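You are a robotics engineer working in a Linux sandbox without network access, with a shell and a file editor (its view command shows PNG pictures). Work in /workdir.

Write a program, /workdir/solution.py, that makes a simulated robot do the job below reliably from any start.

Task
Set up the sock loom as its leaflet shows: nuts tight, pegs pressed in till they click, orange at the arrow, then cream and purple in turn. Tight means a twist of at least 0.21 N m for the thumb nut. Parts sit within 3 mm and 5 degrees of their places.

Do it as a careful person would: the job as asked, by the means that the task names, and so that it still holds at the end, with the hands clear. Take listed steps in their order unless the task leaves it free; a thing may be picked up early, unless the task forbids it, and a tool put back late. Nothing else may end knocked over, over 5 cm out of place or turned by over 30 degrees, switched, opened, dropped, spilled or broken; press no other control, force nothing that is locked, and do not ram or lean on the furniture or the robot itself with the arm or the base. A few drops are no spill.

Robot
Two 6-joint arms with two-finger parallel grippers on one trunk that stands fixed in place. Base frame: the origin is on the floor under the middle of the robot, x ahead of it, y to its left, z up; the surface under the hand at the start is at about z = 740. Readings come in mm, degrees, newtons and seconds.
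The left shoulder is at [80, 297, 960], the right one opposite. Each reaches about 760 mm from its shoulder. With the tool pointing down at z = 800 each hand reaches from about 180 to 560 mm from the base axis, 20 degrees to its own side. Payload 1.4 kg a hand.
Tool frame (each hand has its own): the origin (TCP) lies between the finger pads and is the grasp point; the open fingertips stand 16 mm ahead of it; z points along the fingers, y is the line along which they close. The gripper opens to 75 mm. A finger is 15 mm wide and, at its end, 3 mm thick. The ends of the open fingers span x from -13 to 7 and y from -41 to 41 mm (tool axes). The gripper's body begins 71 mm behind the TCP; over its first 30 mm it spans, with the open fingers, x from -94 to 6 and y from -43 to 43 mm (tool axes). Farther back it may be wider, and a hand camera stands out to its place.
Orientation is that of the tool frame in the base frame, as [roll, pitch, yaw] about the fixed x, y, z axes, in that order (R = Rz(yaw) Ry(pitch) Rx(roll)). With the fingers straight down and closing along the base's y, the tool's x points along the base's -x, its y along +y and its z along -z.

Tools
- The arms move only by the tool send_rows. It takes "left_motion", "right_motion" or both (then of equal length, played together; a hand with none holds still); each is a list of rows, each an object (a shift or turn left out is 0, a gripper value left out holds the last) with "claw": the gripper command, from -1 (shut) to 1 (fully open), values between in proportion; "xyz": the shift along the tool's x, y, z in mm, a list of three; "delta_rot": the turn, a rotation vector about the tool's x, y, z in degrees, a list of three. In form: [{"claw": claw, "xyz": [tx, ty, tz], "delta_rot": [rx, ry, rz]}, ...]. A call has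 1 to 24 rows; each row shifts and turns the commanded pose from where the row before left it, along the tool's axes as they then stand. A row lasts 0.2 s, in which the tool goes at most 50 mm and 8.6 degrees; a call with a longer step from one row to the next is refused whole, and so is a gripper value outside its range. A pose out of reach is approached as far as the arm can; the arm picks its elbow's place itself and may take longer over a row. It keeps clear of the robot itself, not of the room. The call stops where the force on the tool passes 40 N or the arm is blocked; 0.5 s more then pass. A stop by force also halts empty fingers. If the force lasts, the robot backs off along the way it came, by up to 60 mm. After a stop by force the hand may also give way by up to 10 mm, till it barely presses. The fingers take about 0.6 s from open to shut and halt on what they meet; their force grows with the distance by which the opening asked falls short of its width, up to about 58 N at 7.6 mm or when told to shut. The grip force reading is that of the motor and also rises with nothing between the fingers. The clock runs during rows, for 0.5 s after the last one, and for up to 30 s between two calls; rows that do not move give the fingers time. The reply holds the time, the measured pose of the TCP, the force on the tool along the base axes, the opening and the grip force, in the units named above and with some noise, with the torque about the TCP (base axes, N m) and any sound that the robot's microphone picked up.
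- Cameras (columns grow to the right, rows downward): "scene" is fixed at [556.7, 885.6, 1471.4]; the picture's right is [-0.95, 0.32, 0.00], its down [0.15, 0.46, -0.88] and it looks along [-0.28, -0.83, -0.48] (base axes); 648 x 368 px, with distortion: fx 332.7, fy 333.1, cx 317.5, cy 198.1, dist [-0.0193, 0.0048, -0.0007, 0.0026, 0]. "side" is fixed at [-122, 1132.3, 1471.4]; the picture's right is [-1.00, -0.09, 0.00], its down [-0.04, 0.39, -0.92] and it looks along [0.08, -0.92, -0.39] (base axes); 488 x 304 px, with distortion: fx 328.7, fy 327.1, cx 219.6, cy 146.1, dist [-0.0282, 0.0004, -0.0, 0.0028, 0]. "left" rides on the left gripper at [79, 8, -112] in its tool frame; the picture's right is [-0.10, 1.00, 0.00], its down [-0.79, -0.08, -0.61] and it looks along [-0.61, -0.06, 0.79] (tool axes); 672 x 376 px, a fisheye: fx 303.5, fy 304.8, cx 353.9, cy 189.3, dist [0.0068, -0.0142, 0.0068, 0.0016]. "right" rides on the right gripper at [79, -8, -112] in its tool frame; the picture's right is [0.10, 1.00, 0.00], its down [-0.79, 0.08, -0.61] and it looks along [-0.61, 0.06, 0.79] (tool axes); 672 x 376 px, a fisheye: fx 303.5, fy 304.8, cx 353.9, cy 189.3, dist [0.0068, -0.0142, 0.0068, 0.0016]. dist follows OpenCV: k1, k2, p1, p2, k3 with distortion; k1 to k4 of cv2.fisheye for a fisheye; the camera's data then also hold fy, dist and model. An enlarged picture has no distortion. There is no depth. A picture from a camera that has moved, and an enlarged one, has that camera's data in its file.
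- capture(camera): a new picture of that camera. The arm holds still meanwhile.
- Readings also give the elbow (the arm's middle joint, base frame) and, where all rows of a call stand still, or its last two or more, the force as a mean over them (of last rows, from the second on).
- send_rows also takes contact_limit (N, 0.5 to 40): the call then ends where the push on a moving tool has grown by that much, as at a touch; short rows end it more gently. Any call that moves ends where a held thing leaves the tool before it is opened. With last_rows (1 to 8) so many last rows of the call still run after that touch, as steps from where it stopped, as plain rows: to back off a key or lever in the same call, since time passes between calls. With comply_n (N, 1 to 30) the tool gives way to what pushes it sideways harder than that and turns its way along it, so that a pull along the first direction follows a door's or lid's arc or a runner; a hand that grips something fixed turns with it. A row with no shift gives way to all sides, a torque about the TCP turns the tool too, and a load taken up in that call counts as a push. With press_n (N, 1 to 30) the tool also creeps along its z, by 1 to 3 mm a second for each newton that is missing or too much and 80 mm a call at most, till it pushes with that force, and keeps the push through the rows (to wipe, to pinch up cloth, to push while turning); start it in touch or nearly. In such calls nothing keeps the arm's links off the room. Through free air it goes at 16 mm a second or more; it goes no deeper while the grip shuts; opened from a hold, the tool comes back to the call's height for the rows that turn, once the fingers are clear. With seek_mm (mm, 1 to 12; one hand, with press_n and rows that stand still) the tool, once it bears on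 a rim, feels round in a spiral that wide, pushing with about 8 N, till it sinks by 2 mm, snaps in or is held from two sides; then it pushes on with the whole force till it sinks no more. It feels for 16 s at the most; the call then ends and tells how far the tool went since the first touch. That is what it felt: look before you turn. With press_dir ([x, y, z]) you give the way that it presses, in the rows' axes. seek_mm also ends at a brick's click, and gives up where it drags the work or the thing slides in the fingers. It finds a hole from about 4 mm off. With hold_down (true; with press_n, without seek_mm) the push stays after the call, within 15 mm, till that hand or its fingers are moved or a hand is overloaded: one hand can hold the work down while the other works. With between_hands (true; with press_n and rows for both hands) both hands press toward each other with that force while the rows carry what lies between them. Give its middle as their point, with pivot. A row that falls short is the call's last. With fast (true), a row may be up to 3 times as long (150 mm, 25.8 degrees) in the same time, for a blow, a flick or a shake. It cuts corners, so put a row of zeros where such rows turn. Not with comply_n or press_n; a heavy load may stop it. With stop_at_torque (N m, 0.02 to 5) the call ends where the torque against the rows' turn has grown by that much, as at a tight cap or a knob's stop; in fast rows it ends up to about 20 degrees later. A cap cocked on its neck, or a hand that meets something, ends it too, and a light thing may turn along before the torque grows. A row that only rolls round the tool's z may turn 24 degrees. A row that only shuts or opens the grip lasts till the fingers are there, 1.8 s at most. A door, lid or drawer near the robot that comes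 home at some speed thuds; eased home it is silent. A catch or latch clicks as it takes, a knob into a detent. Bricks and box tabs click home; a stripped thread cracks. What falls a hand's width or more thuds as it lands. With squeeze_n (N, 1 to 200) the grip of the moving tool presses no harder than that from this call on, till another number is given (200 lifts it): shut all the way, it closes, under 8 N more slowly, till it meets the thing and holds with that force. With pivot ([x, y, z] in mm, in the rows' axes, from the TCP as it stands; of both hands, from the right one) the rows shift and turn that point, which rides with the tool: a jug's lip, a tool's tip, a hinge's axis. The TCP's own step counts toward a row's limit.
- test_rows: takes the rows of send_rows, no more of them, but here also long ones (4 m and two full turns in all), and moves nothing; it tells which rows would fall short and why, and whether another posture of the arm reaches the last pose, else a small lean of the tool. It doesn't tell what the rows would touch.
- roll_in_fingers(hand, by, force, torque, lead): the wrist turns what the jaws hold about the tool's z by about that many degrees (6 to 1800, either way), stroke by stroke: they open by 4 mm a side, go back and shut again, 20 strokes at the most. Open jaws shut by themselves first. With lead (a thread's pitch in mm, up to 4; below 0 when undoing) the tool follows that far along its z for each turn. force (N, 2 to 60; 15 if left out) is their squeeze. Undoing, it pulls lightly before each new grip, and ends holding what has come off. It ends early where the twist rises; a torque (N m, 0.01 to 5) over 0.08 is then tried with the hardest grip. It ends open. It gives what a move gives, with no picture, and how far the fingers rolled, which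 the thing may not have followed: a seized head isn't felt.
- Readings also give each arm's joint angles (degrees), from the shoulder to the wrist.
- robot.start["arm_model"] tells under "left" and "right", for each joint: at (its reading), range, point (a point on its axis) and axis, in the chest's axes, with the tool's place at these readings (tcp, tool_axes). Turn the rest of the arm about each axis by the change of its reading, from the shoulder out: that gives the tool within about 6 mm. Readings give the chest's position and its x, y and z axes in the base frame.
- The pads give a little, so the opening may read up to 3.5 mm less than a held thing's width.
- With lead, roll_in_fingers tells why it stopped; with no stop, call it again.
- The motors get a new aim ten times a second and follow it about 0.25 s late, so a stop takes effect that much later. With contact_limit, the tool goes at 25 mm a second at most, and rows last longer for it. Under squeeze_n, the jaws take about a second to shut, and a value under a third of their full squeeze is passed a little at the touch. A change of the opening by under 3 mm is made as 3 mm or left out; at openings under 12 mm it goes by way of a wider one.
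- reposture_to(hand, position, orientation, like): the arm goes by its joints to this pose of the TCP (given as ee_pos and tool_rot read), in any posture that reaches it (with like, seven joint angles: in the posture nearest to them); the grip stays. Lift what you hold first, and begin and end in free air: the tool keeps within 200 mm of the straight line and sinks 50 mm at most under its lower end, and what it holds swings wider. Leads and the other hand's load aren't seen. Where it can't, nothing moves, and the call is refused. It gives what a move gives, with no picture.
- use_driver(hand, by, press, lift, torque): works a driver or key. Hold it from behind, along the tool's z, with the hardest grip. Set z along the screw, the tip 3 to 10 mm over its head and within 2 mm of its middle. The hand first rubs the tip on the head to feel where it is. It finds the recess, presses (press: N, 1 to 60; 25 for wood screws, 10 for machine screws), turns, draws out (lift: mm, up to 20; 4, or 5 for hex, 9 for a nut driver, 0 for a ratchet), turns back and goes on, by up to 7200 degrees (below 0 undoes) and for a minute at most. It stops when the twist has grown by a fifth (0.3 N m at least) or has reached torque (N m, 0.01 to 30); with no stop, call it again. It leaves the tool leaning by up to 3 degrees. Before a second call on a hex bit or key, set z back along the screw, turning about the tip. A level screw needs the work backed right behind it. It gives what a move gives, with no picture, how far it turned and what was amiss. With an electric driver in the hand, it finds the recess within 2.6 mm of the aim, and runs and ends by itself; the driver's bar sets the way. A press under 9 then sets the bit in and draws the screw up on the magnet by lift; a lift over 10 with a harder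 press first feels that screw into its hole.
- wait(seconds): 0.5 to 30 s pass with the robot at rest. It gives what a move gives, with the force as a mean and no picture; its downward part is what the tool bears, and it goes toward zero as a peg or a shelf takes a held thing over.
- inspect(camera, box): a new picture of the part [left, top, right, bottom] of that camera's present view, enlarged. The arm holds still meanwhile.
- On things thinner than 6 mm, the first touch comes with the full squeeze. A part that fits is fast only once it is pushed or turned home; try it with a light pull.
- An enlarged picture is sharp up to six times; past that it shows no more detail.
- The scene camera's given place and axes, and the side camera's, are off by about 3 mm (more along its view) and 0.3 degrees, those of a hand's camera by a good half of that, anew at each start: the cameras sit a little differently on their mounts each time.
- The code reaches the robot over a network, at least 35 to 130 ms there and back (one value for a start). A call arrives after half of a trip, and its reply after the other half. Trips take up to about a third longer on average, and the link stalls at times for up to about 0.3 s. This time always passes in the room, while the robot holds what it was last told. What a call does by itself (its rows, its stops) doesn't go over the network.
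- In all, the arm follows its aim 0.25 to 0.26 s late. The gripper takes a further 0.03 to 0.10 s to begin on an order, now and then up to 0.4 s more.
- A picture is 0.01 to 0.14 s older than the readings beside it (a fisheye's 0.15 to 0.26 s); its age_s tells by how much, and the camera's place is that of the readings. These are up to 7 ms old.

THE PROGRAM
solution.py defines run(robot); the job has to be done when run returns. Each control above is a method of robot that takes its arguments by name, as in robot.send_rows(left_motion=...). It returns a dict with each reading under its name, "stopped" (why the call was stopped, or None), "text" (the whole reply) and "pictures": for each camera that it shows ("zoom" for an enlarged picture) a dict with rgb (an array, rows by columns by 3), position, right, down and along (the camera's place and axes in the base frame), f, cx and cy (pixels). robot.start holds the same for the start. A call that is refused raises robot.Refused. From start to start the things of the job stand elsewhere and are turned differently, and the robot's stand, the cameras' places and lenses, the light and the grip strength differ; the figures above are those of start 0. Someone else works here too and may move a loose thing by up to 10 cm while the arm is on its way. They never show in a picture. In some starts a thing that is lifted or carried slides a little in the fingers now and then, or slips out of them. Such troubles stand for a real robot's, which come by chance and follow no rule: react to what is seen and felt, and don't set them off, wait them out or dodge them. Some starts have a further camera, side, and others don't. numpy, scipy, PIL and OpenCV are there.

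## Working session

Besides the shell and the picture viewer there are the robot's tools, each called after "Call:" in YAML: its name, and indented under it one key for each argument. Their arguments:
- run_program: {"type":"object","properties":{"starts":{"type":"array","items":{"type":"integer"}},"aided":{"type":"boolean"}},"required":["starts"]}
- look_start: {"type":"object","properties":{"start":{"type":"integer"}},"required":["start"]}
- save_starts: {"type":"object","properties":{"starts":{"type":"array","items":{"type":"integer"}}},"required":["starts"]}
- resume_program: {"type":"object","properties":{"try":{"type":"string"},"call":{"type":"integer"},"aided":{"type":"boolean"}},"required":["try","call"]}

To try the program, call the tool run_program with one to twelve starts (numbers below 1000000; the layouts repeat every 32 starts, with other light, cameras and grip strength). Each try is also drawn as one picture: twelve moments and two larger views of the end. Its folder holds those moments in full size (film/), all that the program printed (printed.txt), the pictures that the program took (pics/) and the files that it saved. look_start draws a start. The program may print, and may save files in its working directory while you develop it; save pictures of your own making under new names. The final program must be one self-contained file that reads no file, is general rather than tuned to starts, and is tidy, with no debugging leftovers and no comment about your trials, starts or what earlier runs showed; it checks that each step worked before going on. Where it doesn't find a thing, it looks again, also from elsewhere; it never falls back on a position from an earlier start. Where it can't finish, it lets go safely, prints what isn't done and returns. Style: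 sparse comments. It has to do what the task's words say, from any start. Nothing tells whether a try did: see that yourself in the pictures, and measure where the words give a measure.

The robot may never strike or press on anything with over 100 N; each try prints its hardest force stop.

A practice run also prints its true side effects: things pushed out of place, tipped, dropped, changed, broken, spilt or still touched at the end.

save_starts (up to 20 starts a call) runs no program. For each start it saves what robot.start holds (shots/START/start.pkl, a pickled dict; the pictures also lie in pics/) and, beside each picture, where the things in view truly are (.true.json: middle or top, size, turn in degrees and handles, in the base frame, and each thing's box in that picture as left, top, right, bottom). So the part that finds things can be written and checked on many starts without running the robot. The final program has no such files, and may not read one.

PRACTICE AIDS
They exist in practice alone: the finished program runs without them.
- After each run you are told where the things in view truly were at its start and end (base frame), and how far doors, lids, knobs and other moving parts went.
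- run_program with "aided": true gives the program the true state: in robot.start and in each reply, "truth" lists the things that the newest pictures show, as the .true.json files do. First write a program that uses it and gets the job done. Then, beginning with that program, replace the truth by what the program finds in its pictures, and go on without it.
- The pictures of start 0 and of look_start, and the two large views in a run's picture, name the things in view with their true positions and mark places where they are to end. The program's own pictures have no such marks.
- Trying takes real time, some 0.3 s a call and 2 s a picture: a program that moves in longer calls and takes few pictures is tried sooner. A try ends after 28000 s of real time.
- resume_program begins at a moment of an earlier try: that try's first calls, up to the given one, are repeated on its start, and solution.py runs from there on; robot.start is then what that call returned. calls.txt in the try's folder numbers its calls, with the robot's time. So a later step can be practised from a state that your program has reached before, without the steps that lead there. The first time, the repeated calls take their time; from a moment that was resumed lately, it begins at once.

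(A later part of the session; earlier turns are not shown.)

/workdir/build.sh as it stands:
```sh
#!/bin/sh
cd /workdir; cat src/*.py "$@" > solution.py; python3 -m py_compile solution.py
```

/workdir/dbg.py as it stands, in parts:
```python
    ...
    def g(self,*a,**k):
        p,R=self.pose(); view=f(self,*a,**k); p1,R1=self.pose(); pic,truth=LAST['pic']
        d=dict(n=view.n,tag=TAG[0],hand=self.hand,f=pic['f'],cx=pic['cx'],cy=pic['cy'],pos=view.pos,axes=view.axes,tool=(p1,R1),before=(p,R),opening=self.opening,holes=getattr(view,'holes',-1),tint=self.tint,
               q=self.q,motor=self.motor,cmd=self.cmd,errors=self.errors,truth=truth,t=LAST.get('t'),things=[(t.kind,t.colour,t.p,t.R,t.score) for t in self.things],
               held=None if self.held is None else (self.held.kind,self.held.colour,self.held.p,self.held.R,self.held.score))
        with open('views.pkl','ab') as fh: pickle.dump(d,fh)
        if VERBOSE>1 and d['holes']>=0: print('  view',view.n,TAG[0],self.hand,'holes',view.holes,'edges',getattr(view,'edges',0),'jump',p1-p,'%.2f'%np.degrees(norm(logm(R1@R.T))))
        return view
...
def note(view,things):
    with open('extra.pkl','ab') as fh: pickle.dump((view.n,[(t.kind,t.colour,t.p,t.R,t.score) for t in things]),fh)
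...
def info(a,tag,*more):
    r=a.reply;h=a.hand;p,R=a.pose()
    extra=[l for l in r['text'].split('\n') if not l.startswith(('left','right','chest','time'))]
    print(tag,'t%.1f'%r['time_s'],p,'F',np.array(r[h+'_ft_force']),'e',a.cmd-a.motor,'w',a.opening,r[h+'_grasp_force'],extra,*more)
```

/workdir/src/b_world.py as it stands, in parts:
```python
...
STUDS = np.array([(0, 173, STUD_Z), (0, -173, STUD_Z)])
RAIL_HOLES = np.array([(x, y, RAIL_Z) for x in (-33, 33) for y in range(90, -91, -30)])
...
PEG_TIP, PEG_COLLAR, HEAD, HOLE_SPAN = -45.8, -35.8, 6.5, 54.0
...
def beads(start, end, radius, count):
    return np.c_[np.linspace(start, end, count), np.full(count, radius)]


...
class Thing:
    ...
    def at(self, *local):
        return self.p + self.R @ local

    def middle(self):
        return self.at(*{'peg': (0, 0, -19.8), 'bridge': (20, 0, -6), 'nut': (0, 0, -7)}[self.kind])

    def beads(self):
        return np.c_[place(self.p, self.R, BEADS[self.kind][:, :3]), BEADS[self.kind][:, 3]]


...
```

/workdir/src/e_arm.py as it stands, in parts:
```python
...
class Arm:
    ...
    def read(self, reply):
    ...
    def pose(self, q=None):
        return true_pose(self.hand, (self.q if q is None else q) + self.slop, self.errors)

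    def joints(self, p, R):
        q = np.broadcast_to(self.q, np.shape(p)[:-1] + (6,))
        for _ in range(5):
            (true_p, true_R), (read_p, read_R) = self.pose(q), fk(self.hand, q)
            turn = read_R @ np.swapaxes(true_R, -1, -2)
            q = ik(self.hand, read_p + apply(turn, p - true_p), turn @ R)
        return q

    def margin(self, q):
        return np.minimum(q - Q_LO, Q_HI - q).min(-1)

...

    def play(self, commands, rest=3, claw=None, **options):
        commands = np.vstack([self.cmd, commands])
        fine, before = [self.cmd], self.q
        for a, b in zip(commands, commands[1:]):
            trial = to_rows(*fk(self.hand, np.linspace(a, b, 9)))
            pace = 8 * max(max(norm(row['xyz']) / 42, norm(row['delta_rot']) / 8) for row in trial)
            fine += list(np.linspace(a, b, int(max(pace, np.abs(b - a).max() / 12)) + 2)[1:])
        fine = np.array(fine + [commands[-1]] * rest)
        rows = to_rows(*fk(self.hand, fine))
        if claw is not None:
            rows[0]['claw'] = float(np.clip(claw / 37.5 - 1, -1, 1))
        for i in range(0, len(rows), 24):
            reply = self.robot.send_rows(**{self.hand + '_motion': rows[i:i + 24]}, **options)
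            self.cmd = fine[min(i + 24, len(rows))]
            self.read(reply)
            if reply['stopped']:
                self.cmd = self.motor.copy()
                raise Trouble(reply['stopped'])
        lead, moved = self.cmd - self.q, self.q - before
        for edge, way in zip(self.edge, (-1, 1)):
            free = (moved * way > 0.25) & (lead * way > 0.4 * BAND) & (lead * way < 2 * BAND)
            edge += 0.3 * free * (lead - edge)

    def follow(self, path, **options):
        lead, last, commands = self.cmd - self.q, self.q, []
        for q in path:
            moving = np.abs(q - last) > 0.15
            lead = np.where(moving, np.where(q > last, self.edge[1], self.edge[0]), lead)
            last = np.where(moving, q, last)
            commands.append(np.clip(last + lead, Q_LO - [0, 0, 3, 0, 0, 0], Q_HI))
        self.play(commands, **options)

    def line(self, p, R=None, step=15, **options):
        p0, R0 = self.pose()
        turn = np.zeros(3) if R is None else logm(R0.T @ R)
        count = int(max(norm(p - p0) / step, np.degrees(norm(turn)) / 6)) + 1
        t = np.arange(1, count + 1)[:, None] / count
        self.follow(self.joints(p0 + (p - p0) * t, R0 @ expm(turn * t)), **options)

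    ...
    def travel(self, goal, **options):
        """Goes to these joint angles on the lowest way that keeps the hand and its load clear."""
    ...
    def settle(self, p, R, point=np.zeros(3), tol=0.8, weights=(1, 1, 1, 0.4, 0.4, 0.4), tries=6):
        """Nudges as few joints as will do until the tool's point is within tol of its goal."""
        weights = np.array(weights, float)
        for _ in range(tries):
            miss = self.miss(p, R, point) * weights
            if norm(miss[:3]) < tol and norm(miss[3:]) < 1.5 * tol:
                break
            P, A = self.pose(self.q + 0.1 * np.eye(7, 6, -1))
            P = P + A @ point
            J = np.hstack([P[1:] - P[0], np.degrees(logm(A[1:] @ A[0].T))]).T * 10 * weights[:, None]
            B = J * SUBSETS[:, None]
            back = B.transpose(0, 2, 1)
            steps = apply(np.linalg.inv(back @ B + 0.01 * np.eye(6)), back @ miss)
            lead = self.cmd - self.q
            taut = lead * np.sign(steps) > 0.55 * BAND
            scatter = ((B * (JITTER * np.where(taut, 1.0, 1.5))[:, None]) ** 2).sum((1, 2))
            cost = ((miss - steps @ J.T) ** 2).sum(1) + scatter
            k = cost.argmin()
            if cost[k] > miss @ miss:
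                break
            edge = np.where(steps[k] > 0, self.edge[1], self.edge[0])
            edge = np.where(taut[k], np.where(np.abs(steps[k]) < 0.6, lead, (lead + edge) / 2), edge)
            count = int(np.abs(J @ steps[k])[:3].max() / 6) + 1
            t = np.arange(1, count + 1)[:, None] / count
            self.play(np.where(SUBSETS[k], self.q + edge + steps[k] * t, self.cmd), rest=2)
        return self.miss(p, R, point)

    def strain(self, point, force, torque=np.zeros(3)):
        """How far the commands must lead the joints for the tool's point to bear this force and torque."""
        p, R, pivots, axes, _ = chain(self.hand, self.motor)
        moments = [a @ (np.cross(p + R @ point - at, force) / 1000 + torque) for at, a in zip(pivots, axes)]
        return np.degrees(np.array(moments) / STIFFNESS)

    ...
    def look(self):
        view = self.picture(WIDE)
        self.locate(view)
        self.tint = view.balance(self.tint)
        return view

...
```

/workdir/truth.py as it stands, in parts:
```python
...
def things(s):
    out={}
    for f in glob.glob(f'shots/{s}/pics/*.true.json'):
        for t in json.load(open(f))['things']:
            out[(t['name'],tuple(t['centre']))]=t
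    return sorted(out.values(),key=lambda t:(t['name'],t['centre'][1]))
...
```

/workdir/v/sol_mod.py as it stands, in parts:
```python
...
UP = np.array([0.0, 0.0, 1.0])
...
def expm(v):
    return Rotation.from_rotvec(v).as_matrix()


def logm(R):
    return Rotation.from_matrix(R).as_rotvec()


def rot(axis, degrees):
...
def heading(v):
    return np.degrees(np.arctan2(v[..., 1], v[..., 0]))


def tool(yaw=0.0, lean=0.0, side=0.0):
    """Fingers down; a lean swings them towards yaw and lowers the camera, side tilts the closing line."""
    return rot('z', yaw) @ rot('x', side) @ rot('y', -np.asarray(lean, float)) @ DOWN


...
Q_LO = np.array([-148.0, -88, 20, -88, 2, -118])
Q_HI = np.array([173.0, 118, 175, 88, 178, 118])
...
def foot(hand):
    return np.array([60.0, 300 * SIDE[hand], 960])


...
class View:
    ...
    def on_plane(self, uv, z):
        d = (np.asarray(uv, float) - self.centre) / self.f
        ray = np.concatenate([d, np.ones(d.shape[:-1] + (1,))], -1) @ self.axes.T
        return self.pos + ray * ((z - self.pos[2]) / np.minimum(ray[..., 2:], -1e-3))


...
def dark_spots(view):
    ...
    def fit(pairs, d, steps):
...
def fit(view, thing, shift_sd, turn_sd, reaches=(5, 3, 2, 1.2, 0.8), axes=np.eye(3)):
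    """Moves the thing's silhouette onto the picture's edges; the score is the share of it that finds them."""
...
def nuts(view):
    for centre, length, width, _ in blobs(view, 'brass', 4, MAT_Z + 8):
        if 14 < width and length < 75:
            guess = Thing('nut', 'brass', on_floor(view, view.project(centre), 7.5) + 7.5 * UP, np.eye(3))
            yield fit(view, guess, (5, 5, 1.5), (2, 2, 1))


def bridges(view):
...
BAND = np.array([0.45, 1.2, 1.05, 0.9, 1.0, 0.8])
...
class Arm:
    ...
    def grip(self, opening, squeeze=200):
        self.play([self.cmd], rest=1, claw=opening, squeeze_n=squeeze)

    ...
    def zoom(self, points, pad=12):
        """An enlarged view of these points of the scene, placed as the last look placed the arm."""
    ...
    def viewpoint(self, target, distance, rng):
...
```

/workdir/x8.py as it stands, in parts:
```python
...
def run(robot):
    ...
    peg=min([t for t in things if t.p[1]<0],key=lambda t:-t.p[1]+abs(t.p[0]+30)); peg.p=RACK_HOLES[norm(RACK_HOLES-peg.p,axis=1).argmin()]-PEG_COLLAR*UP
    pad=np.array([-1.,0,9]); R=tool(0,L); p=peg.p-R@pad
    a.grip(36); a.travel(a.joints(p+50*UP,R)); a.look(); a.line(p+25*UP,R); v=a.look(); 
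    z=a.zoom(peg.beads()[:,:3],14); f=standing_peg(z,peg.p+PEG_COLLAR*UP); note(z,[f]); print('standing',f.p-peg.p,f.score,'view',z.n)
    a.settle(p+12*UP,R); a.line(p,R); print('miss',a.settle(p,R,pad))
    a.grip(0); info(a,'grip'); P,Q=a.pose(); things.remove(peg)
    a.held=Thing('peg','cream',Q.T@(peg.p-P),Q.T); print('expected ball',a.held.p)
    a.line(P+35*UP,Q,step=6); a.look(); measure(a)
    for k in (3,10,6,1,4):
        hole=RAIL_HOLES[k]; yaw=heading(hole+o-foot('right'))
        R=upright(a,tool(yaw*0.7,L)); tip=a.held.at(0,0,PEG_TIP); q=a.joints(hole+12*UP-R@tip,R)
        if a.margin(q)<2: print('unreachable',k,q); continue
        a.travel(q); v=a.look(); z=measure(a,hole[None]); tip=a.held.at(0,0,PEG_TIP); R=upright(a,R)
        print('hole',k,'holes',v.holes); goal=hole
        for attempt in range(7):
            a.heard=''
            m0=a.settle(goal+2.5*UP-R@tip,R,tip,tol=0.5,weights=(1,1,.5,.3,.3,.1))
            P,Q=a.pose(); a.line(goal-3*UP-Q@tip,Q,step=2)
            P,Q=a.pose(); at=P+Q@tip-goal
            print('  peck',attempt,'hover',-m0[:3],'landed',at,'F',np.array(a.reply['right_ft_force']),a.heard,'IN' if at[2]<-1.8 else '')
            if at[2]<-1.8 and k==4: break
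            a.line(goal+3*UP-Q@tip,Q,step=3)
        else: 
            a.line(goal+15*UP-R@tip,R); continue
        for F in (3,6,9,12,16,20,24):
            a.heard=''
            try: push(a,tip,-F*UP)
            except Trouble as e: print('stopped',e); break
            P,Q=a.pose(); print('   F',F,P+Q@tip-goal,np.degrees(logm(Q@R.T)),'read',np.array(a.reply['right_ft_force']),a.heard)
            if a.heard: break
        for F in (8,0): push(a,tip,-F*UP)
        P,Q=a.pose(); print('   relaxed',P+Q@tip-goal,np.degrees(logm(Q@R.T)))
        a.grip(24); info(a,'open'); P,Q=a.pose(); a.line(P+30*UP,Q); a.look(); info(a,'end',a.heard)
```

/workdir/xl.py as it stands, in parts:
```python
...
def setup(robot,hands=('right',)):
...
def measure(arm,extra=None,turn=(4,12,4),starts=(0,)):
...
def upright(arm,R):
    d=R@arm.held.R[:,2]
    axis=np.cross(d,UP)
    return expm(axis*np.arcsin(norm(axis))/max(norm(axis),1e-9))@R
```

```bash
cd /workdir && python3 - <<'E'
s=open('src/e_arm.py').read()
s=s.replace('''    def follow(self, path, **options):
        lead, last, commands = self.cmd - self.q, self.q, []
        for q in path:
            moving = np.abs(q - last) > 0.15
            lead = np.where(moving, np.where(q > last, self.edge[1], self.edge[0]), lead)
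            last = np.where(moving, q, last)
            commands.append(np.clip(last + lead, Q_LO - [0, 0, 3, 0, 0, 0], Q_HI))
        self.play(commands, **options)
''','''    def follow(self, path, strain=0.0, **options):
        lead, last, commands = np.clip(self.cmd - self.q, *1.3 * self.edge), self.q, []
        for q, extra in zip(path, np.broadcast_to(strain, np.shape(path))):
            moving = np.abs(q - last) > 0.15
            lead = np.where(moving, np.where(q > last, self.edge[1], self.edge[0]), lead)
            last = np.where(moving, q, last)
            commands.append(np.clip(last + lead + extra, Q_LO - [0, 0, 3, 0, 0, 0], Q_HI))
        self.play(commands, learn=not np.any(strain), **options)
''')
s=s.replace("def play(self, commands, rest=3, claw=None, **options):","def play(self, commands, rest=3, claw=None, learn=False, **options):")
s=s.replace("edge += 0.3 * free * (lead - edge)","edge += 0.3 * learn * free * (lead - edge)")
s=s.replace("self.cmd), rest=2)\n        return self.miss","self.cmd), rest=2, learn=True)\n        return self.miss")
open('src/e_arm.py','w').write(s)
s=open('x8.py').read()
a=s.index("    for k in (3,10,6,1,4):");b=s.index("        for F in (3,6")
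s=s[:a]+'''    for k in (2,9,6,11,3):
        hole=RAIL_HOLES[k]; yaw=heading(hole+o-foot('right'))*0.7; out=rot('z',yaw)[:,0]; across=rot('z',yaw)[:,1]
        R=upright(a,tool(yaw,L)); tip=a.held.at(0,0,PEG_TIP); q=a.joints(hole+12*UP-R@tip,R)
        if a.margin(q)<2: print('unreachable',k,q); continue
        a.travel(q); print('hole',k)
        for attempt in range(6):
            a.line(hole+10*UP-R@tip,R); v=a.look(); z=measure(a,hole[None]); tip=a.held.at(0,0,PEG_TIP); R=upright(a,tool(yaw,L))
            a.heard=''; err=rng.uniform(-1.6,1.6,2); goal=hole+out*err[0]+across*err[1]; tilt=(8,13)[attempt%2]
            Rt=expm(-across*np.radians(tilt))@R
            def where():
                P,Q=a.pose(); return rot('z',-yaw)@(P+Q@tip-hole)
            start=goal+2*out
            a.line(start+3*UP-Rt@tip,Rt); a.settle(start+3*UP-Rt@tip,Rt,tip,tol=0.7,weights=(1,1,.5,.3,.3,.1)); w0=where()
            a.line(start-2*UP-Rt@tip,Rt,step=2); w1=where()
            t=np.linspace(0,1,5)[1:,None]; s=a.strain(tip,-2*UP)
            a.follow(a.joints(start-2*UP-t*(6*out+2*UP)-Rt@tip,np.broadcast_to(Rt,(4,3,3))),s); w2=where()
            Rs=expm(-across*np.radians(tilt)*(1-t))@R
            a.follow(a.joints(goal-(4+3*t)*UP-(4-3*t)*out-Rs@tip,Rs),s); w3=where()
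            ok=w3[2]<-3.5
            print('  try tilt',tilt,'err',err,'hover',w0,'landed',w1,'slid',w2,'straight',w3,'F',np.array(a.reply['right_ft_force']),a.heard,'IN' if ok else '')
            if ok and k==3: goal=hole; break
            P,Q=a.pose(); a.line(P+(6-w3[2])*UP,Q,step=4)
        else: 
            a.line(goal+15*UP-R@tip,R); continue
'''+s[b:]
open('x8.py','w').write(s)
E
./build.sh dbg.py xl.py x8.py
```

```text
(no output)
```

Call:
run_program:
  starts: [64,40]
  aided: true

```text
start 64: the program ran to its end; ended at 412 s after 305 calls; force stops 0; side effects: none; picture: runs/017_start64/film.png
truly, at the start (base frame, mm): loom bridge middle [257.0, 87.0, 757.0], turned 77.0 degrees; loom bridge middle [305.0, -237.0, 757.0], turned -90.0 degrees; thumb nut middle [315.0, -50.0, 758.0], turned -90.0 degrees; thumb nut middle [299.0, -102.0, 758.0], turned 110.0 degrees; loom peg middle [375.0, 328.0, 754.0], turned 88.0 degrees; loom peg middle [421.0, -482.0, 758.0], turned 11.0 degrees; loom peg middle [309.0, 139.0, 758.0], turned -177.0 degrees; loom peg middle [290.0, -312.0, 758.0], turned 176.0 degrees; loom peg middle [340.0, 268.0, 758.0], turned 76.0 degrees; loom peg middle [310.0, -447.0, 758.0], turned -99.0 degrees; loom peg middle [352.0, 151.0, 758.0], turned 109.0 degrees; loom peg middle [338.0, -336.0, 758.0], turned -95.0 degrees; loom peg middle [431.0, 185.0, 779.0], turned -90.0 degrees; loom peg middle [431.0, -365.0, 779.0], turned -90.0 degrees; loom peg middle [459.0, 291.0, 758.0], turned 96.0 degrees; loom peg middle [460.0, -458.0, 758.0], turned 142.0 degrees
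truly, at the end (base frame, mm): loom bridge middle [257.0, 87.0, 757.0], turned 77.0 degrees; loom bridge middle [305.0, -237.0, 757.0], turned -90.0 degrees; thumb nut middle [315.0, -50.0, 758.0], turned -90.0 degrees; thumb nut middle [299.0, -102.0, 758.0], turned 110.0 degrees; loom peg middle [375.0, 328.0, 753.0], turned 93.0 degrees; loom peg middle [421.0, -482.0, 758.0], turned 11.0 degrees; loom peg middle [309.0, 139.0, 758.0], turned -177.0 degrees; loom peg middle [290.0, -312.0, 758.0], turned 176.0 degrees; loom peg middle [340.0, 268.0, 758.0], turned 76.0 degrees; loom peg middle [310.0, -447.0, 758.0], turned -99.0 degrees; loom peg middle [352.0, 151.0, 758.0], turned 109.0 degrees; loom peg middle [338.0, -336.0, 758.0], turned -95.0 degrees; loom peg middle [431.0, 185.0, 779.0], turned -90.0 degrees; loom peg middle [406.0, -90.0, 787.0], turned -75.0 degrees; loom peg middle [459.0, 291.0, 758.0], turned 96.0 degrees; loom peg middle [460.0, -458.0, 758.0], turned 142.0 degrees
9 tip [ 7.1 -5.1 49.6] score 0.99 seen 0.61 view 44
  try tilt 13 err [ 0.1 -0.6] hover [ 2.3 -0.3  3.9] landed [ 1.9 -0.3 -0.7] slid [ 1.8 -0.4 -0.5] straight [ 1.9 -0.8 -1. ] F [-5.9 -1.2  5.7]  
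hole 11
   held ball [-0.7  0.4  4.8] b 9.8 side -6.8 tip [ 7.1 -5.1 49.6] score 1.00 seen 0.61 view 46
  try tilt 8 err [-0.   1.2] hover [1.9 1.6 2.5] landed [ 2.1  0.9 -0. ] slid [2.2 1.8 0.9] straight [ -1.5  -0.2 -10.4] F [-6.9 -1.3  1.1]  IN
   held ball [-0.8  0.3  4.7] b 9.0 side -6.6 tip [ 6.4 -5.  49.6] score 1.00 seen 0.59 view 48
  try tilt 13 err [ 1.4 -0.5] hover [ 4.  -0.3  3.2] landed [ 4.  -0.9 -1. ] slid [ 4.9 -1.1 -0.3] straight [ 2.1 -1.6 -1.9] F [-6.8 -2.   3.6]  
   held ball [-0.8  0.3  4.7] b 9.5 side -6.6 tip [ 6.7 -4.9 49.5] score 1.00 seen 0.60 view 50
  try tilt 8 err [ 0.2 -0.6] hover [ 2.5 -0.2  2.6] landed [ 0.7 -0.9 -1.7] slid [ 0.5  0.  -5.3] straight [ -1.6  -1.3 -11.1] F [-7.1 -1.7 -0.1]  IN
   held ball [-0.8  0.4  4.6] b 9.4 side -6.6 tip [ 6.7 -4.9 49.5] score 1.00 seen 0.58 view 52
  try tilt 13 err [ 0.3 -0.5] hover [ 2.  -1.   3.2] landed [ 2.8 -0.5 -1.2] slid [ 3.1 -1.  -0.4] straight [ 0.3 -1.2 -2. ] F [-5.8 -1.8  3.4]  
   held ball [-0.8  0.4  4.6] b 9.4 side -6.7 tip [ 6.6 -4.9 49.5] score 1.00 seen 0.59 view 54
  try tilt 8 err [-0.3  1.2] hover [2.8 1.5 3. ] landed [ 1.4  0.6 -1.6] slid [ 2.   0.7 -0.7] straight [ -1.8  -0.4 -11.4] F [-5.7 -2.   0. ]  IN
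   held ball [-0.8  0.3  4.6] b 9.1 side -6.7 tip [ 6.4 -5.  49.5] score 1.00 seen 0.59 view 56
  try tilt 13 err [-0.9  0.4] hover [0.9 0.3 3.7] landed [-0.7  0.8 -1.6] slid [ 0.5  1.1 -3.2] straight [ -1.1   0.  -11. ] F [-6.2 -1.1  1.8]  IN
hole 3
   held ball [-0.8  0.3  4.6] b 9.5 side -6.4 tip [ 6.8 -4.8 49.5] score 0.99 seen 0.58 view 58
  try tilt 8 err [-1.3  1.1] hover [1.3 0.9 3.2] landed [ 0.1  0.5 -1.9] slid [-0.1  0.9 -2.7] straight [-0.9 -0.2 -4.7] F [-5.5 -2.3  3.8]  IN
   F 3 [-0.1  0.1 -5.1] [ 0.1 -0.  -0.1] read [3.2 3.7 7. ] 
   F 6 [-0.4 -0.3 -6.1] [ 0.1  0.1 -0.1] read [ 2.1  2.7 10.9] 
   F 9 [-1.1 -0.6 -7.7] [ 0.1  0.1 -0.1] read [ 2.2  2.6 14.4] 
   F 12 [ -1.6  -0.5 -10.3] [0.1 0.1 0.1] read [ 1.8  3.1 15. ] 
   F 16 [ -2.8  -0.9 -14. ] [-0.1  0.2  0.1] read [ 0.3  2.1 18.6] heard: snap
   relaxed [  0.   -0.1 -10. ] [ 0.4 -0.4  0. ]
open t410.0 [-34.5  -2.  811.1] F [-0.9  0.9  0.8] e [ 0.1  0.4  0.   0.   0.2 -0. ] w 24.0 0.1 []
end t411.8 [-32.6  -0.8 840.7] F [ 0.3  1.3 -2.4] e [ 0.1 -1.8 -1.3  1.2  0.2  0. ] w 24.0 0.1 [] heard: snap

start 40: the program ran to its end; ended at 468 s after 332 calls; force stops 0; side effects: none; picture: runs/017_start40/film.png
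truly, at the start (base frame, mm): loom bridge middle [367.0, 70.0, 757.0], turned 166.0 degrees; loom bridge middle [382.0, -234.0, 757.0], turned 37.0 degrees; thumb nut middle [398.0, -24.0, 758.0], turned 42.0 degrees; thumb nut middle [406.0, -109.0, 758.0], turned -60.0 degrees; loom peg middle [523.0, 337.0, 747.0], turned 80.0 degrees; loom peg middle [472.0, -454.0, 758.0], turned -139.0 degrees; loom peg middle [445.0, 150.0, 758.0], turned -84.0 degrees; loom peg middle [430.0, -325.0, 758.0], turned 128.0 degrees; loom peg middle [353.0, 242.0, 758.0], turned 152.0 degrees; loom peg middle [376.0, -490.0, 758.0], turned 110.0 degrees; loom peg middle [463.0, 185.0, 779.0], turned -90.0 degrees; loom peg middle [463.0, -365.0, 779.0], turned -90.0 degrees; loom peg middle [543.0, 154.0, 758.0], turned -94.0 degrees; loom peg middle [531.0, -365.0, 779.0], turned -90.0 degrees; loom peg middle [547.0, 288.0, 758.0], turned 167.0 degrees; loom peg middle [616.0, -452.0, 758.0], turned -132.0 degrees
truly, at the end (base frame, mm): loom bridge middle [367.0, 70.0, 757.0], turned 166.0 degrees; loom bridge middle [382.0, -234.0, 757.0], turned 37.0 degrees; thumb nut middle [398.0, -24.0, 758.0], turned 42.0 degrees; thumb nut middle [406.0, -109.0, 758.0], turned -60.0 degrees; loom peg middle [523.0, 337.0, 747.0], turned 80.0 degrees; loom peg middle [472.0, -454.0, 758.0], turned -139.0 degrees; loom peg middle [445.0, 150.0, 758.0], turned -84.0 degrees; loom peg middle [430.0, -325.0, 758.0], turned 128.0 degrees; loom peg middle [353.0, 242.0, 758.0], turned 152.0 degrees; loom peg middle [376.0, -490.0, 758.0], turned 110.0 degrees; loom peg middle [463.0, 185.0, 779.0], turned -90.0 degrees; loom peg middle [463.0, -365.0, 779.0], turned -90.0 degrees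; loom peg middle [543.0, 154.0, 758.0], turned -94.0 degrees; loom peg middle [507.0, -89.0, 787.0], turned -86.0 degrees; loom peg middle [547.0, 288.0, 758.0], turned 167.0 degrees; loom peg middle [616.0, -452.0, 758.0], turned -132.0 degrees
 3.9 tip [21.4  1.8 42.1] score 0.98 seen 0.58 view 46
  try tilt 8 err [-0.   1.2] hover [2.1 1.8 3.3] landed [3.4 2.5 0.4] slid [ 3.5  2.5 -0.1] straight [ 0.2  2.4 -1.5] F [-8.  -1.8  4.1]  
   held ball [-3.6 -1.2  3.4] b 33.1 side 4.1 tip [21.4  2.  41.7] score 0.98 seen 0.58 view 48
  try tilt 13 err [ 1.4 -0.5] hover [ 3.3 -0.1  1.3] landed [ 3.  -0.1 -0.7] slid [ 3.2 -0.  -0.3] straight [  0.5   0.6 -10.7] F [-5.8 -1.5  2. ]  IN
   held ball [-3.7 -1.2  3.3] b 33.9 side 3.9 tip [21.7  1.9 41.2] score 0.98 seen 0.56 view 50
  try tilt 8 err [ 0.2 -0.6] hover [ 1.3 -0.4  3.5] landed [-0.4 -0.4 -0.3] slid [ 0.1 -0.4  0.4] straight [ -1.1   0.2 -11.1] F [-5.7 -2.3  0.4]  IN
   held ball [-3.9 -1.2  3.1] b 32.4 side 3.8 tip [20.6  1.8 41.7] score 0.98 seen 0.57 view 52
  try tilt 13 err [ 0.3 -0.5] hover [ 2.3 -0.5  1.6] landed [ 1.1  0.6 -2.6] slid [ 1.9  0.6 -3.3] straight [  0.2   0.8 -11. ] F [-6.1 -2.   0.3]  IN
   held ball [-3.9 -1.2  2.9] b 32.8 side 3.9 tip [20.8  1.9 41.3] score 0.98 seen 0.56 view 54
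  try tilt 8 err [-0.3  1.2] hover [1.2 1.7 3. ] landed [ 0.7  0.9 -3.3] slid [ 1.4  0.6 -4.6] straight [ -0.5   0.7 -10.7] F [-5.6 -2.7  1.2]  IN
   held ball [-4.  -1.3  2.8] b 32.5 side 3.8 tip [20.6  1.8 41.4] score 0.98 seen 0.56 view 56
  try tilt 13 err [-0.9  0.4] hover [0.8 0.4 3. ] landed [ 1.4  1.  -2.5] slid [ 1.8  0.9 -2.7] straight [  0.1  -0.1 -10.8] F [-5.4 -1.8  1.4]  IN
hole 3
   held ball [-4.2 -1.4  2.6] b 32.9 side 4.4 tip [20.6  2.1 40.9] score 0.97 seen 0.56 view 58
  try tilt 8 err [-1.3  1.1] hover [1.  0.9 4.5] landed [ 1.1  0.6 -1.2] slid [ 1.1  0.5 -1.4] straight [ 0.1 -0.2 -3.4] F [-5.  -0.8  4. ]  
   held ball [-4.1 -1.4  2.5] b 32.5 side 4.4 tip [20.4  2.1 41. ] score 0.98 seen 0.56 view 60
  try tilt 13 err [ 0.9 -0.8] hover [ 2.9 -0.9  2.3] landed [ 2.7 -0.8 -0.2] slid [ 2.1 -0.5 -0.1] straight [ 1.1  0.3 -3.8] F [-5.7 -1.9  5.2]  IN
   F 3 [ 1.4  0.1 -3.9] [-0.3 -0.2  0.1] read [1.3 2.5 7.2] 
   F 6 [-0.1  0.8 -5.2] [-0.4 -0.1  0.2] read [ 0.3 -0.6  8. ] 
   F 9 [-1.3  1.2 -7.1] [-0.4  0.1  0.3] read [ 1.3  0.9 11. ] 
   F 12 [-3.   0.5 -9.3] [-0.6  0.5  0.3] read [ 0.5  0.7 15. ] 
   F 16 [ -4.7   0.  -15.1] [-0.7  0.8  0.4] read [ 0.9  1.  17.7] heard: snap
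   relaxed [  0.9   0.9 -10. ] [-0.4 -0.3  0. ]
open t466.3 [-37.6   1.3 806.6] F [-1.3  0.4  0.7] e [ 0.   0.2  0.3 -0.  -0.3  0.1] w 24.0 0.1 []
end t468.1 [-37.2   0.6 836. ] F [ 0.9  0.7 -2.6] e [ 0.  -1.8 -1.2  1.  -0.3  0. ] w 24.0 0.1 [] heard: snap
```

```bash
cd /workdir && for r in runs/017_*; do echo $r; grep -v 'held ball' $r/printed.txt | cut -c1-175 | sed 's/  */ /g'; grep 'held ball' $r/printed.txt | sed -n '1p;$p'; done
```

```text
runs/017_start40
origin [540. -90. 0.]
standing [-0. 0.2 0.3] 0.24274390109157598 view 6
miss [-0.4 -0.1 1.3 -0.3 0.4 -0.2]
grip t29.5 [ -14.6 -274.9 804.2] F [-1.7 0.6 2.9] e [-0.3 1. 0.5 -1.1 -0.6 0.7] w 13.0 54.1 []
expected ball [-1.5 -0.1 7.6]
hole 2
 try tilt 8 err [ 0.4 -0.7] hover [ 2. -0.8 2.3] landed [ 2. -1.4 -0.6] slid [ 2.7 -1.2 -0. ] straight [ -1.1 -0.3 -10.5] F [-3.7 -2.1 1. ] IN
 try tilt 13 err [-1.5 -1.5] hover [ 0.8 -1.8 2.6] landed [ 2.3 -0.8 -0.4] slid [-0.2 0.5 -3.8] straight [ -2. -0.3 -10.9] F [-3.7 -1.6 0.8] IN
 try tilt 8 err [1. 1.3] hover [2.9 1.4 2.8] landed [ 3.1 1.4 -0.4] slid [ 3.4 1.3 -0.2] straight [ -1.4 0.6 -10.8] F [-4.5 -2.7 0.7] IN
 try tilt 13 err [0.3 0.7] hover [2.2 0.6 1.7] landed [ 1.9 0.8 -1.4] slid [ 0.7 0.6 -3.9] straight [ -0. 0.3 -11. ] F [-4.2 -1.6 0.8] IN
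 try tilt 8 err [0.1 1.4] hover [2.5 1.4 3.7] landed [ 3.3 1.7 -0.3] slid [ 0. 0.8 -2.4] straight [ -1.2 0.7 -10.9] F [-5.2 -2.5 0.7] IN
 try tilt 13 err [ 1. -1.6] hover [ 2.6 -1.8 2.2] landed [ 2.7 -1.1 -0.3] slid [ 2.9 -1. 0.4] straight [ 0.9 -0.3 -10.6] F [-4.7 -2. 0.6] IN
hole 9
 try tilt 8 err [ 1.1 -1.5] hover [ 3.2 -1.2 2.6] landed [4.5 1. 0.3] slid [ 3.4 0.8 -0.9] straight [ -1.1 -0.2 -11.2] F [-6.7 -2.9 0. ] IN
 try tilt 13 err [ 0.7 -1. ] hover [ 3.1 -1.3 3.6] landed [ 3.2 -0.7 -0.3] slid [ 3.7 -0.7 -0.3] straight [ 0.4 0.1 -10.7] F [-6.9 -3. 0.8] IN
 try tilt 8 err [1.2 0.1] hover [ 2.8 -0.2 3.5] landed [ 4.1 -0.3 -0.2] slid [ 4.2 -0.3 -0.2] straight [ -0.8 0.3 -11.1] F [-7.1 -3.7 0.9] IN
 try tilt 13 err [-0.6 -0.2] hover [ 1.7 -0. 3.8] landed [ 0.7 -0.4 -1.2] slid [ 0.4 0.4 -5. ] straight [ -1.8 0.2 -12.1] F [-5.9 -3.6 0.1] IN
 try tilt 8 err [-1.5 -1.2] hover [ 0.8 -1.2 2. ] landed [ 0.7 -0.3 -0.9] slid [ 0.4 0.4 -5.9] straight [ -1.8 0.4 -11. ] F [-7. -2.7 0.5] IN
 try tilt 13 err [0.5 0.5] hover [2.1 0.4 2.2] landed [ 1.4 -0.2 -0.9] slid [ 1.9 -0.1 -0.5] straight [ 0.8 0.7 -10.9] F [-7.6 -3.7 1.1] IN
hole 6
 try tilt 8 err [ 0.4 -0.4] hover [ 2.1 -0.3 4.9] landed [ 1.3 -0.1 -1.6] slid [ 1.7 -0. -5. ] straight [ -0.7 -0.4 -10.5] F [-5.7 -1.1 1.4] IN
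 try tilt 13 err [1.6 1.5] hover [3.4 1.7 3. ] landed [4.7 1.3 0.4] slid [5.5 1. 1. ] straight [ 0.3 0.7 -10. ] F [-4.7 -1.1 2.6] IN
 try tilt 8 err [0.6 0.5] hover [2.9 0.5 1.9] landed [ 3. 0.7 -0.3] slid [3.4 0.6 0.1] straight [ 4.7 1.3 -1.1] F [-6.4 -1.9 5.4] 
 try tilt 13 err [ 0.6 -0.4] hover [ 2.8 -0.2 3.7] landed [ 2. 0.6 -3.3] slid [ 2.4 0.3 -2.7] straight [ 0.8 -0.3 -10.2] F [-3.8 -0.8 1.7] IN
 try tilt 8 err [-1.2 0.7] hover [1.4 0.6 4.2] landed [ 1.2 0.8 -2.7] slid [ 1.4 1.1 -3.3] straight [ -1. 1.1 -10.5] F [-3.5 -0.9 1.2] IN
 try tilt 13 err [ 0.1 -0.6] hover [ 0.7 -0.6 1.3] landed [ 2.9 0.2 -0.9] slid [ 2.6 -0.2 -2.5] straight [ 0.4 0.1 -10.4] F [-2.6 -1.5 0.8] IN
hole 11
 try tilt 8 err [-0. 1.2] hover [2.1 1.8 3.3] landed [3.4 2.5 0.4] slid [ 3.5 2.5 -0.1] straight [ 0.2 2.4 -1.5] F [-8. -1.8 4.1] 
 try tilt 13 err [ 1.4 -0.5] hover [ 3.3 -0.1 1.3] landed [ 3. -0.1 -0.7] slid [ 3.2 -0. -0.3] straight [ 0.5 0.6 -10.7] F [-5.8 -1.5 2. ] IN
 try tilt 8 err [ 0.2 -0.6] hover [ 1.3 -0.4 3.5] landed [-0.4 -0.4 -0.3] slid [ 0.1 -0.4 0.4] straight [ -1.1 0.2 -11.1] F [-5.7 -2.3 0.4] IN
 try tilt 13 err [ 0.3 -0.5] hover [ 2.3 -0.5 1.6] landed [ 1.1 0.6 -2.6] slid [ 1.9 0.6 -3.3] straight [ 0.2 0.8 -11. ] F [-6.1 -2. 0.3] IN
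 try tilt 8 err [-0.3 1.2] hover [1.2 1.7 3. ] landed [ 0.7 0.9 -3.3] slid [ 1.4 0.6 -4.6] straight [ -0.5 0.7 -10.7] F [-5.6 -2.7 1.2] IN
 try tilt 13 err [-0.9 0.4] hover [0.8 0.4 3. ] landed [ 1.4 1. -2.5] slid [ 1.8 0.9 -2.7] straight [ 0.1 -0.1 -10.8] F [-5.4 -1.8 1.4] IN
hole 3
 try tilt 8 err [-1.3 1.1] hover [1. 0.9 4.5] landed [ 1.1 0.6 -1.2] slid [ 1.1 0.5 -1.4] straight [ 0.1 -0.2 -3.4] F [-5. -0.8 4. ] 
 try tilt 13 err [ 0.9 -0.8] hover [ 2.9 -0.9 2.3] landed [ 2.7 -0.8 -0.2] slid [ 2.1 -0.5 -0.1] straight [ 1.1 0.3 -3.8] F [-5.7 -1.9 5.2] IN
 F 3 [ 1.4 0.1 -3.9] [-0.3 -0.2 0.1] read [1.3 2.5 7.2] 
 F 6 [-0.1 0.8 -5.2] [-0.4 -0.1 0.2] read [ 0.3 -0.6 8. ] 
 F 9 [-1.3 1.2 -7.1] [-0.4 0.1 0.3] read [ 1.3 0.9 11. ] 
 F 12 [-3. 0.5 -9.3] [-0.6 0.5 0.3] read [ 0.5 0.7 15. ] 
 F 16 [ -4.7 0. -15.1] [-0.7 0.8 0.4] read [ 0.9 1. 17.7] heard: snap
 relaxed [ 0.9 0.9 -10. ] [-0.4 -0.3 0. ]
open t466.3 [-37.6 1.3 806.6] F [-1.3 0.4 0.7] e [ 0. 0.2 0.3 -0. -0.3 0.1] w 24.0 0.1 []
end t468.1 [-37.2 0.6 836. ] F [ 0.9 0.7 -2.6] e [ 0. -1.8 -1.2 1. -0.3 0. ] w 24.0 0.1 [] heard: snap
   held ball [-1.5 -1.   7.1] b 33.6 side 0.9 tip [23.9 -0.3 45.2] score 0.78 seen 0.66 view 8
   held ball [-4.1 -1.4  2.5] b 32.5 side 4.4 tip [20.4  2.1 41. ] score 0.98 seen 0.56 view 60
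runs/017_start64
origin [440. -90. 0.]
standing [ 0.4 0.2 -0.1] 0.6534493805472982 view 6
miss [-0.7 -0.2 0.8 -0.1 0.1 -0.7]
grip t26.9 [ -11.3 -275. 806.6] F [ 4.5 1.4 -0.9] e [-0.4 -1.6 1. -0.8 -0.5 -0.7] w 12.9 58.1 []
expected ball [-0.6 -0.1 8.1]
hole 2
 try tilt 8 err [ 0.4 -0.7] hover [-0.4 -1.5 1.7] landed [ 0.1 0.4 -2.5] slid [ 0.9 0.6 -4.3] straight [ -0.8 0.3 -10.4] F [-5.6 -2.2 0.1] IN
 try tilt 13 err [-1.5 -1.5] hover [ 0.3 -1.5 3.2] landed [ 0.1 -1. -0.6] slid [ 0.3 -0.5 -0. ] straight [-0.7 -2.5 -1.9] F [-5.3 -3.2 4. ] 
 try tilt 8 err [1. 1.3] hover [2.9 1.4 2.4] landed [ 1.5 0.8 -1.3] slid [ 2. 0.8 -0.6] straight [ -1.2 -0.2 -10.8] F [-5.5 -2.9 0.7] IN
 try tilt 13 err [0.3 0.7] hover [2. 0.9 4.1] landed [ 1.6 0.4 -1.2] slid [ 0.9 1.4 -0.9] straight [ 0. 0.8 -10.7] F [-5.6 -1. 1.2] IN
 try tilt 8 err [0.1 1.4] hover [2.7 1.6 1.9] landed [ 1.2 2.1 -1.2] slid [ 1.7 2.2 -0.3] straight [ -1.9 1.4 -11. ] F [-5.4 -2.6 0.5] IN
 try tilt 13 err [ 1. -1.6] hover [ 3.2 -1.6 3.7] landed [ 3.3 -1.6 -1. ] slid [ 3.6 -1.4 0.2] straight [ 2.5 -1.3 -2. ] F [-4.6 -2.5 5.1] 
hole 9
 try tilt 8 err [ 1.1 -1.5] hover [ 2.4 -1.5 3. ] landed [ 1. -1.6 -1.4] slid [ 1.3 -2.4 -0.3] straight [-0.2 -2. -2.2] F [-6.9 -2.5 4.1] 
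 try tilt 13 err [ 0.7 -1. ] hover [ 2.7 -1.6 3.7] landed [ 4.4 -0.8 -0.9] slid [ 5. -0.7 -0.1] straight [ 1. -0.7 -2.1] F [-6.4 -2.3 4.6] 
 try tilt 8 err [1.2 0.1] hover [3.5 0.3 1.7] landed [ 4. -0.1 -0.8] slid [4.3 0.6 0.1] straight [ -1. -0.2 -10.8] F [-7.4 -4.3 0.1] IN
 try tilt 13 err [-0.6 -0.2] hover [ 0.8 -0.4 2.4] landed [ 2.2 -0.3 -1.5] slid [ 1.8 -0.1 -0.4] straight [ 1.2 -0.1 -2. ] F [-6. -2.6 4.2] 
 try tilt 8 err [-1.5 -1.2] hover [ 1.2 -1.2 3.2] landed [ 0.4 -1. -1.7] slid [ 0.8 -0.4 -1.3] straight [ -1.5 -0.6 -11.4] F [-6.5 -1.7 0.6] IN
 try tilt 13 err [0.5 0.5] hover [2.6 0.4 3.1] landed [ 1.6 0.5 -1.2] slid [1.7 0.4 0.1] straight [ -1.2 -0.5 -10.6] F [-6.9 -3.4 1.5] IN
hole 6
 try tilt 8 err [ 0.4 -0.4] hover [ 2.4 -0.6 3.8] landed [ 0.6 -0.3 -1.6] slid [ 0.8 -0.4 -0.7] straight [ -1.3 -1.2 -10.5] F [-4.6 -0.1 0.7] IN
 try tilt 13 err [1.6 1.5] hover [4. 1.3 2.4] landed [ 4.2 1.5 -0.7] slid [4.6 1.5 0.4] straight [ 3.3 0.2 -1.8] F [-4.4 -0.3 7. ] 
 try tilt 8 err [0.6 0.5] hover [3.2 0.4 3.6] landed [ 2. 1. -0.9] slid [ 1.7 0.4 -0.2] straight [ 1.8 -0.2 -1. ] F [-5.6 -0.7 6. ] 
 try tilt 13 err [ 0.6 -0.4] hover [ 2.8 -0.5 2.1] landed [ 2.8 -0.8 -0.8] slid [ 2.9 -0.6 -0.1] straight [ 1.6 -1.9 -1.4] F [-4.7 -0.6 6.7] 
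 try tilt 8 err [-1.2 0.7] hover [0.5 0.7 2.9] landed [ 0. -0.8 -4.3] slid [ 0.1 0.4 -4.7] straight [ -1.9 0.3 -10.6] F [-4.4 -2.5 2.4] IN
 try tilt 13 err [ 0.1 -0.6] hover [ 2.3 -0.3 3.9] landed [ 1.9 -0.3 -0.7] slid [ 1.8 -0.4 -0.5] straight [ 1.9 -0.8 -1. ] F [-5.9 -1.2 5.7] 
hole 11
 try tilt 8 err [-0. 1.2] hover [1.9 1.6 2.5] landed [ 2.1 0.9 -0. ] slid [2.2 1.8 0.9] straight [ -1.5 -0.2 -10.4] F [-6.9 -1.3 1.1] IN
 try tilt 13 err [ 1.4 -0.5] hover [ 4. -0.3 3.2] landed [ 4. -0.9 -1. ] slid [ 4.9 -1.1 -0.3] straight [ 2.1 -1.6 -1.9] F [-6.8 -2. 3.6] 
 try tilt 8 err [ 0.2 -0.6] hover [ 2.5 -0.2 2.6] landed [ 0.7 -0.9 -1.7] slid [ 0.5 0. -5.3] straight [ -1.6 -1.3 -11.1] F [-7.1 -1.7 -0.1] IN
 try tilt 13 err [ 0.3 -0.5] hover [ 2. -1. 3.2] landed [ 2.8 -0.5 -1.2] slid [ 3.1 -1. -0.4] straight [ 0.3 -1.2 -2. ] F [-5.8 -1.8 3.4] 
 try tilt 8 err [-0.3 1.2] hover [2.8 1.5 3. ] landed [ 1.4 0.6 -1.6] slid [ 2. 0.7 -0.7] straight [ -1.8 -0.4 -11.4] F [-5.7 -2. 0. ] IN
 try tilt 13 err [-0.9 0.4] hover [0.9 0.3 3.7] landed [-0.7 0.8 -1.6] slid [ 0.5 1.1 -3.2] straight [ -1.1 0. -11. ] F [-6.2 -1.1 1.8] IN
hole 3
 try tilt 8 err [-1.3 1.1] hover [1.3 0.9 3.2] landed [ 0.1 0.5 -1.9] slid [-0.1 0.9 -2.7] straight [-0.9 -0.2 -4.7] F [-5.5 -2.3 3.8] IN
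 F 3 [-0.1 0.1 -5.1] [ 0.1 -0. -0.1] read [3.2 3.7 7. ] 
 F 6 [-0.4 -0.3 -6.1] [ 0.1 0.1 -0.1] read [ 2.1 2.7 10.9] 
 F 9 [-1.1 -0.6 -7.7] [ 0.1 0.1 -0.1] read [ 2.2 2.6 14.4] 
 F 12 [ -1.6 -0.5 -10.3] [0.1 0.1 0.1] read [ 1.8 3.1 15. ] 
 F 16 [ -2.8 -0.9 -14. ] [-0.1 0.2 0.1] read [ 0.3 2.1 18.6] heard: snap
 relaxed [ 0. -0.1 -10. ] [ 0.4 -0.4 0. ]
open t410.0 [-34.5 -2. 811.1] F [-0.9 0.9 0.8] e [ 0.1 0.4 0. 0. 0.2 -0. ] w 24.0 0.1 []
end t411.8 [-32.6 -0.8 840.7] F [ 0.3 1.3 -2.4] e [ 0.1 -1.8 -1.3 1.2 0.2 0. ] w 24.0 0.1 [] heard: snap
   held ball [-0.9  0.4  7.5] b 8.5 side -1.9 tip [ 5.9 -1.1 52.7] score 0.78 seen 0.56 view 8
   held ball [-0.8  0.3  4.6] b 9.5 side -6.4 tip [ 6.8 -4.8 49.5] score 0.99 seen 0.58 view 58
```

```bash
cd /workdir
cat > x9.py <<'E'
def push(arm,point,force,torque=np.zeros(3)):
    s=arm.strain(point,force,torque)
    lead=s+np.clip(s/0.5,-1,1)*BAND
    arm.play([arm.motor+lead],rest=2)
def refit(a,t):
    v=a.look(); c=[f for f in (bridges(v) if t.kind=='bridge' else nuts(v)) if norm(f.middle()-t.middle())<15]
    f=max(c,key=lambda f:f.score) if c else fit(v,t,(2,2,1),(1,1,2)); note(v,[f]); print('refit',f.middle()-t.middle(),'%.2f %.2f'%(f.score,f.seen),len(c),'view',v.n); return f
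def hold(a,sd,turn):
    p,R=a.pose(); h=a.held; g=Thing(h.kind,h.colour,p+R@h.p,R@h.R)
    v=a.zoom(g.beads()[:,:3],14); f=fit(v,g,sd,turn,(4,2.5,1.5,.8,.5,.4),R); note(v,[g,f])
    a.held=Thing(h.kind,h.colour,R.T@(f.p-p),R.T@f.R); print('   held',a.held.p,'moved',a.held.p-h.p,np.degrees(logm(a.held.R@h.R.T)),'%.2f %.2f'%(f.score,f.seen),'view',v.n)
    sp=dark_spots(v)
    if len(sp): print('   spots',[(f.R.T@(v.on_plane(s[:2],f.p[2])-f.p))[:2] for s in sp if norm(v.on_plane(s[:2],f.p[2])-f.p)<70])
def run(robot):
    rng=np.random.default_rng(0)
    (a,),things,T,o=setup(robot)
    t=[t for t in T if 'bridge' in t['name'] and t['c'][1]<0][0]; R0=rot('z',t['yaw'])
    b=Thing('bridge','brown',t['c']+6*UP-R0@[20,0,0],R0)
    a.grip(62); a.travel(a.viewpoint(t['c'],260,rng)); b=refit(a,b); print('bridge x',b.R[:,0])
    G=rot('z',90); stud=STUDS[1]; best=None
    for flip in (0,180):
        R=rot('z',flip)@tool(0,10); p=np.array([8,0,-10.5])-R@[6,0,16]*[1,1,1]+rot('z',flip)@[-5,0,0]
        m=min(a.margin(a.joints(b.p+b.R@p,b.R@R)),a.margin(a.joints(stud-14*UP+G@p,G@R))); print(flip,m,p)
        if best is None or m>best[0]: best=m,p,R
    _,gp,gR=best
    a.travel(a.joints(b.p+b.R@gp+45*UP,b.R@gR)); b=refit(a,b); p,R=b.p+b.R@gp,b.R@gR
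    a.line(p+18*UP,R); a.settle(p+18*UP,R); a.line(p,R); print('miss',a.settle(p,R)); a.grip(0,30); info(a,'grip')
    P,Q=a.pose(); a.held=Thing('bridge','brown',Q.T@(b.p-P),Q.T@b.R); a.line(P+30*UP,Q); hold(a,(1.5,1.5,1.5),(2,3,2))
    def pose(z,yaw=0,off=np.zeros(3)):
        R=rot('z',yaw)@G@a.held.R.T; return stud+off+(z+12)*UP-R@a.held.p,R
    def where():
        P,Q=a.pose(); return np.r_[P+Q@a.held.at(0,0,-12)-stud,np.degrees(logm(Q@a.held.R@G.T))]
    a.travel(a.joints(*pose(14))); v=a.look(); print('holes',v.holes); hold(a,(1.5,1.5,1.5),(2,3,2))
    for attempt in range(8):
        pt=a.held.at(0,0,-12); a.line(*pose(3)); a.settle(*pose(3),pt,tol=.5,weights=(1,1,.5,.5,.5,.7)); w0=where()
        a.line(*pose(-6),step=2); w=where(); print('  peck',w0,w,np.array(a.reply['right_ft_force']))
        if w[2]<-3.5: break
    a.line(*pose(-18),step=3); print('  down',where(),np.array(a.reply['right_ft_force'])); a.look(); 
    for yaw in (2,-2,3,-3,4,-4):
        if where()[2]<-17: break
        a.line(*pose(-21,yaw),step=2); print('  wiggle',yaw,where(),np.array(a.reply['right_ft_force']))
    a.line(*pose(-28),step=3); print('  seated',where(),np.array(a.reply['right_ft_force']),a.heard)
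    push(a,pt,0*UP); a.grip(58); a.held=None; P,Q=a.pose(); a.line(P+45*UP,Q); b=Thing('bridge','brown',stud-14*UP,G); refit(a,b); things.append(b)
    t=min([t for t in T if 'nut' in t['name']],key=lambda t:t['c'][1]); n=Thing('nut','brass',t['c']+8*UP,np.eye(3))
    R=tool(0,0); a.grip(48); a.travel(a.joints(n.p+45*UP-R@[0,0,6],R)); n=refit(a,n); p=n.p-R@[0,0,6]
    a.line(p+18*UP,R); a.settle(p+18*UP,R); a.line(p,R); print('miss',a.settle(p,R)); a.grip(0,20); info(a,'grip')
    P,Q=a.pose(); a.held=Thing('nut','brass',Q.T@(n.p-P),Q.T); a.line(P+30*UP,Q); hold(a,(1.5,1.5,1.5),(2,2,2))
    R=upright(a,R); pt=a.held.at(0,0,-15)
    def where():
        P,Q=a.pose(); return P+Q@pt-stud
    a.travel(a.joints(stud+16*UP-R@pt,R)); v=a.look(); print('holes',v.holes); hold(a,(1.5,1.5,1.5),(2,2,2)); a.zoom(stud[None],10)
    R=upright(a,R); pt=a.held.at(0,0,-15)
    for attempt in range(5):
        a.line(stud+3*UP-R@pt,R); a.settle(stud+3*UP-R@pt,R,pt,tol=.5,weights=(1,1,.5,.5,.5,.1)); w0=where()
        a.line(stud-7*UP-R@pt,R,step=2); w=where(); print('  peck',w0,w,np.array(a.reply['right_ft_force']),a.heard)
        if w[2]<-3: break
    a.look(); a.zoom(stud[None],25)
    for k in range(14):
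        r=robot.roll_in_fingers(hand='right',by=720,force=15,lead=1.0,torque=0.3); a.cmd=None; a.read(r); info(a,'roll',where())
        v=a.zoom(stud[None],25)
        if 'twist' in r['text'] or 'torque' in str(r['stopped']): break
    for tq in (0.4,0.55,0.7,0.9,1.1,1.4,1.8):
        r=robot.roll_in_fingers(hand='right',by=90,force=58,lead=1.0,torque=tq); a.cmd=None; a.read(r); info(a,'tq %.2f'%tq,where())
        if 'crack' in r['text']: break
    a.zoom(stud[None],25)
E
./build.sh dbg.py xl.py x9.py
```

```text
(no output)
```

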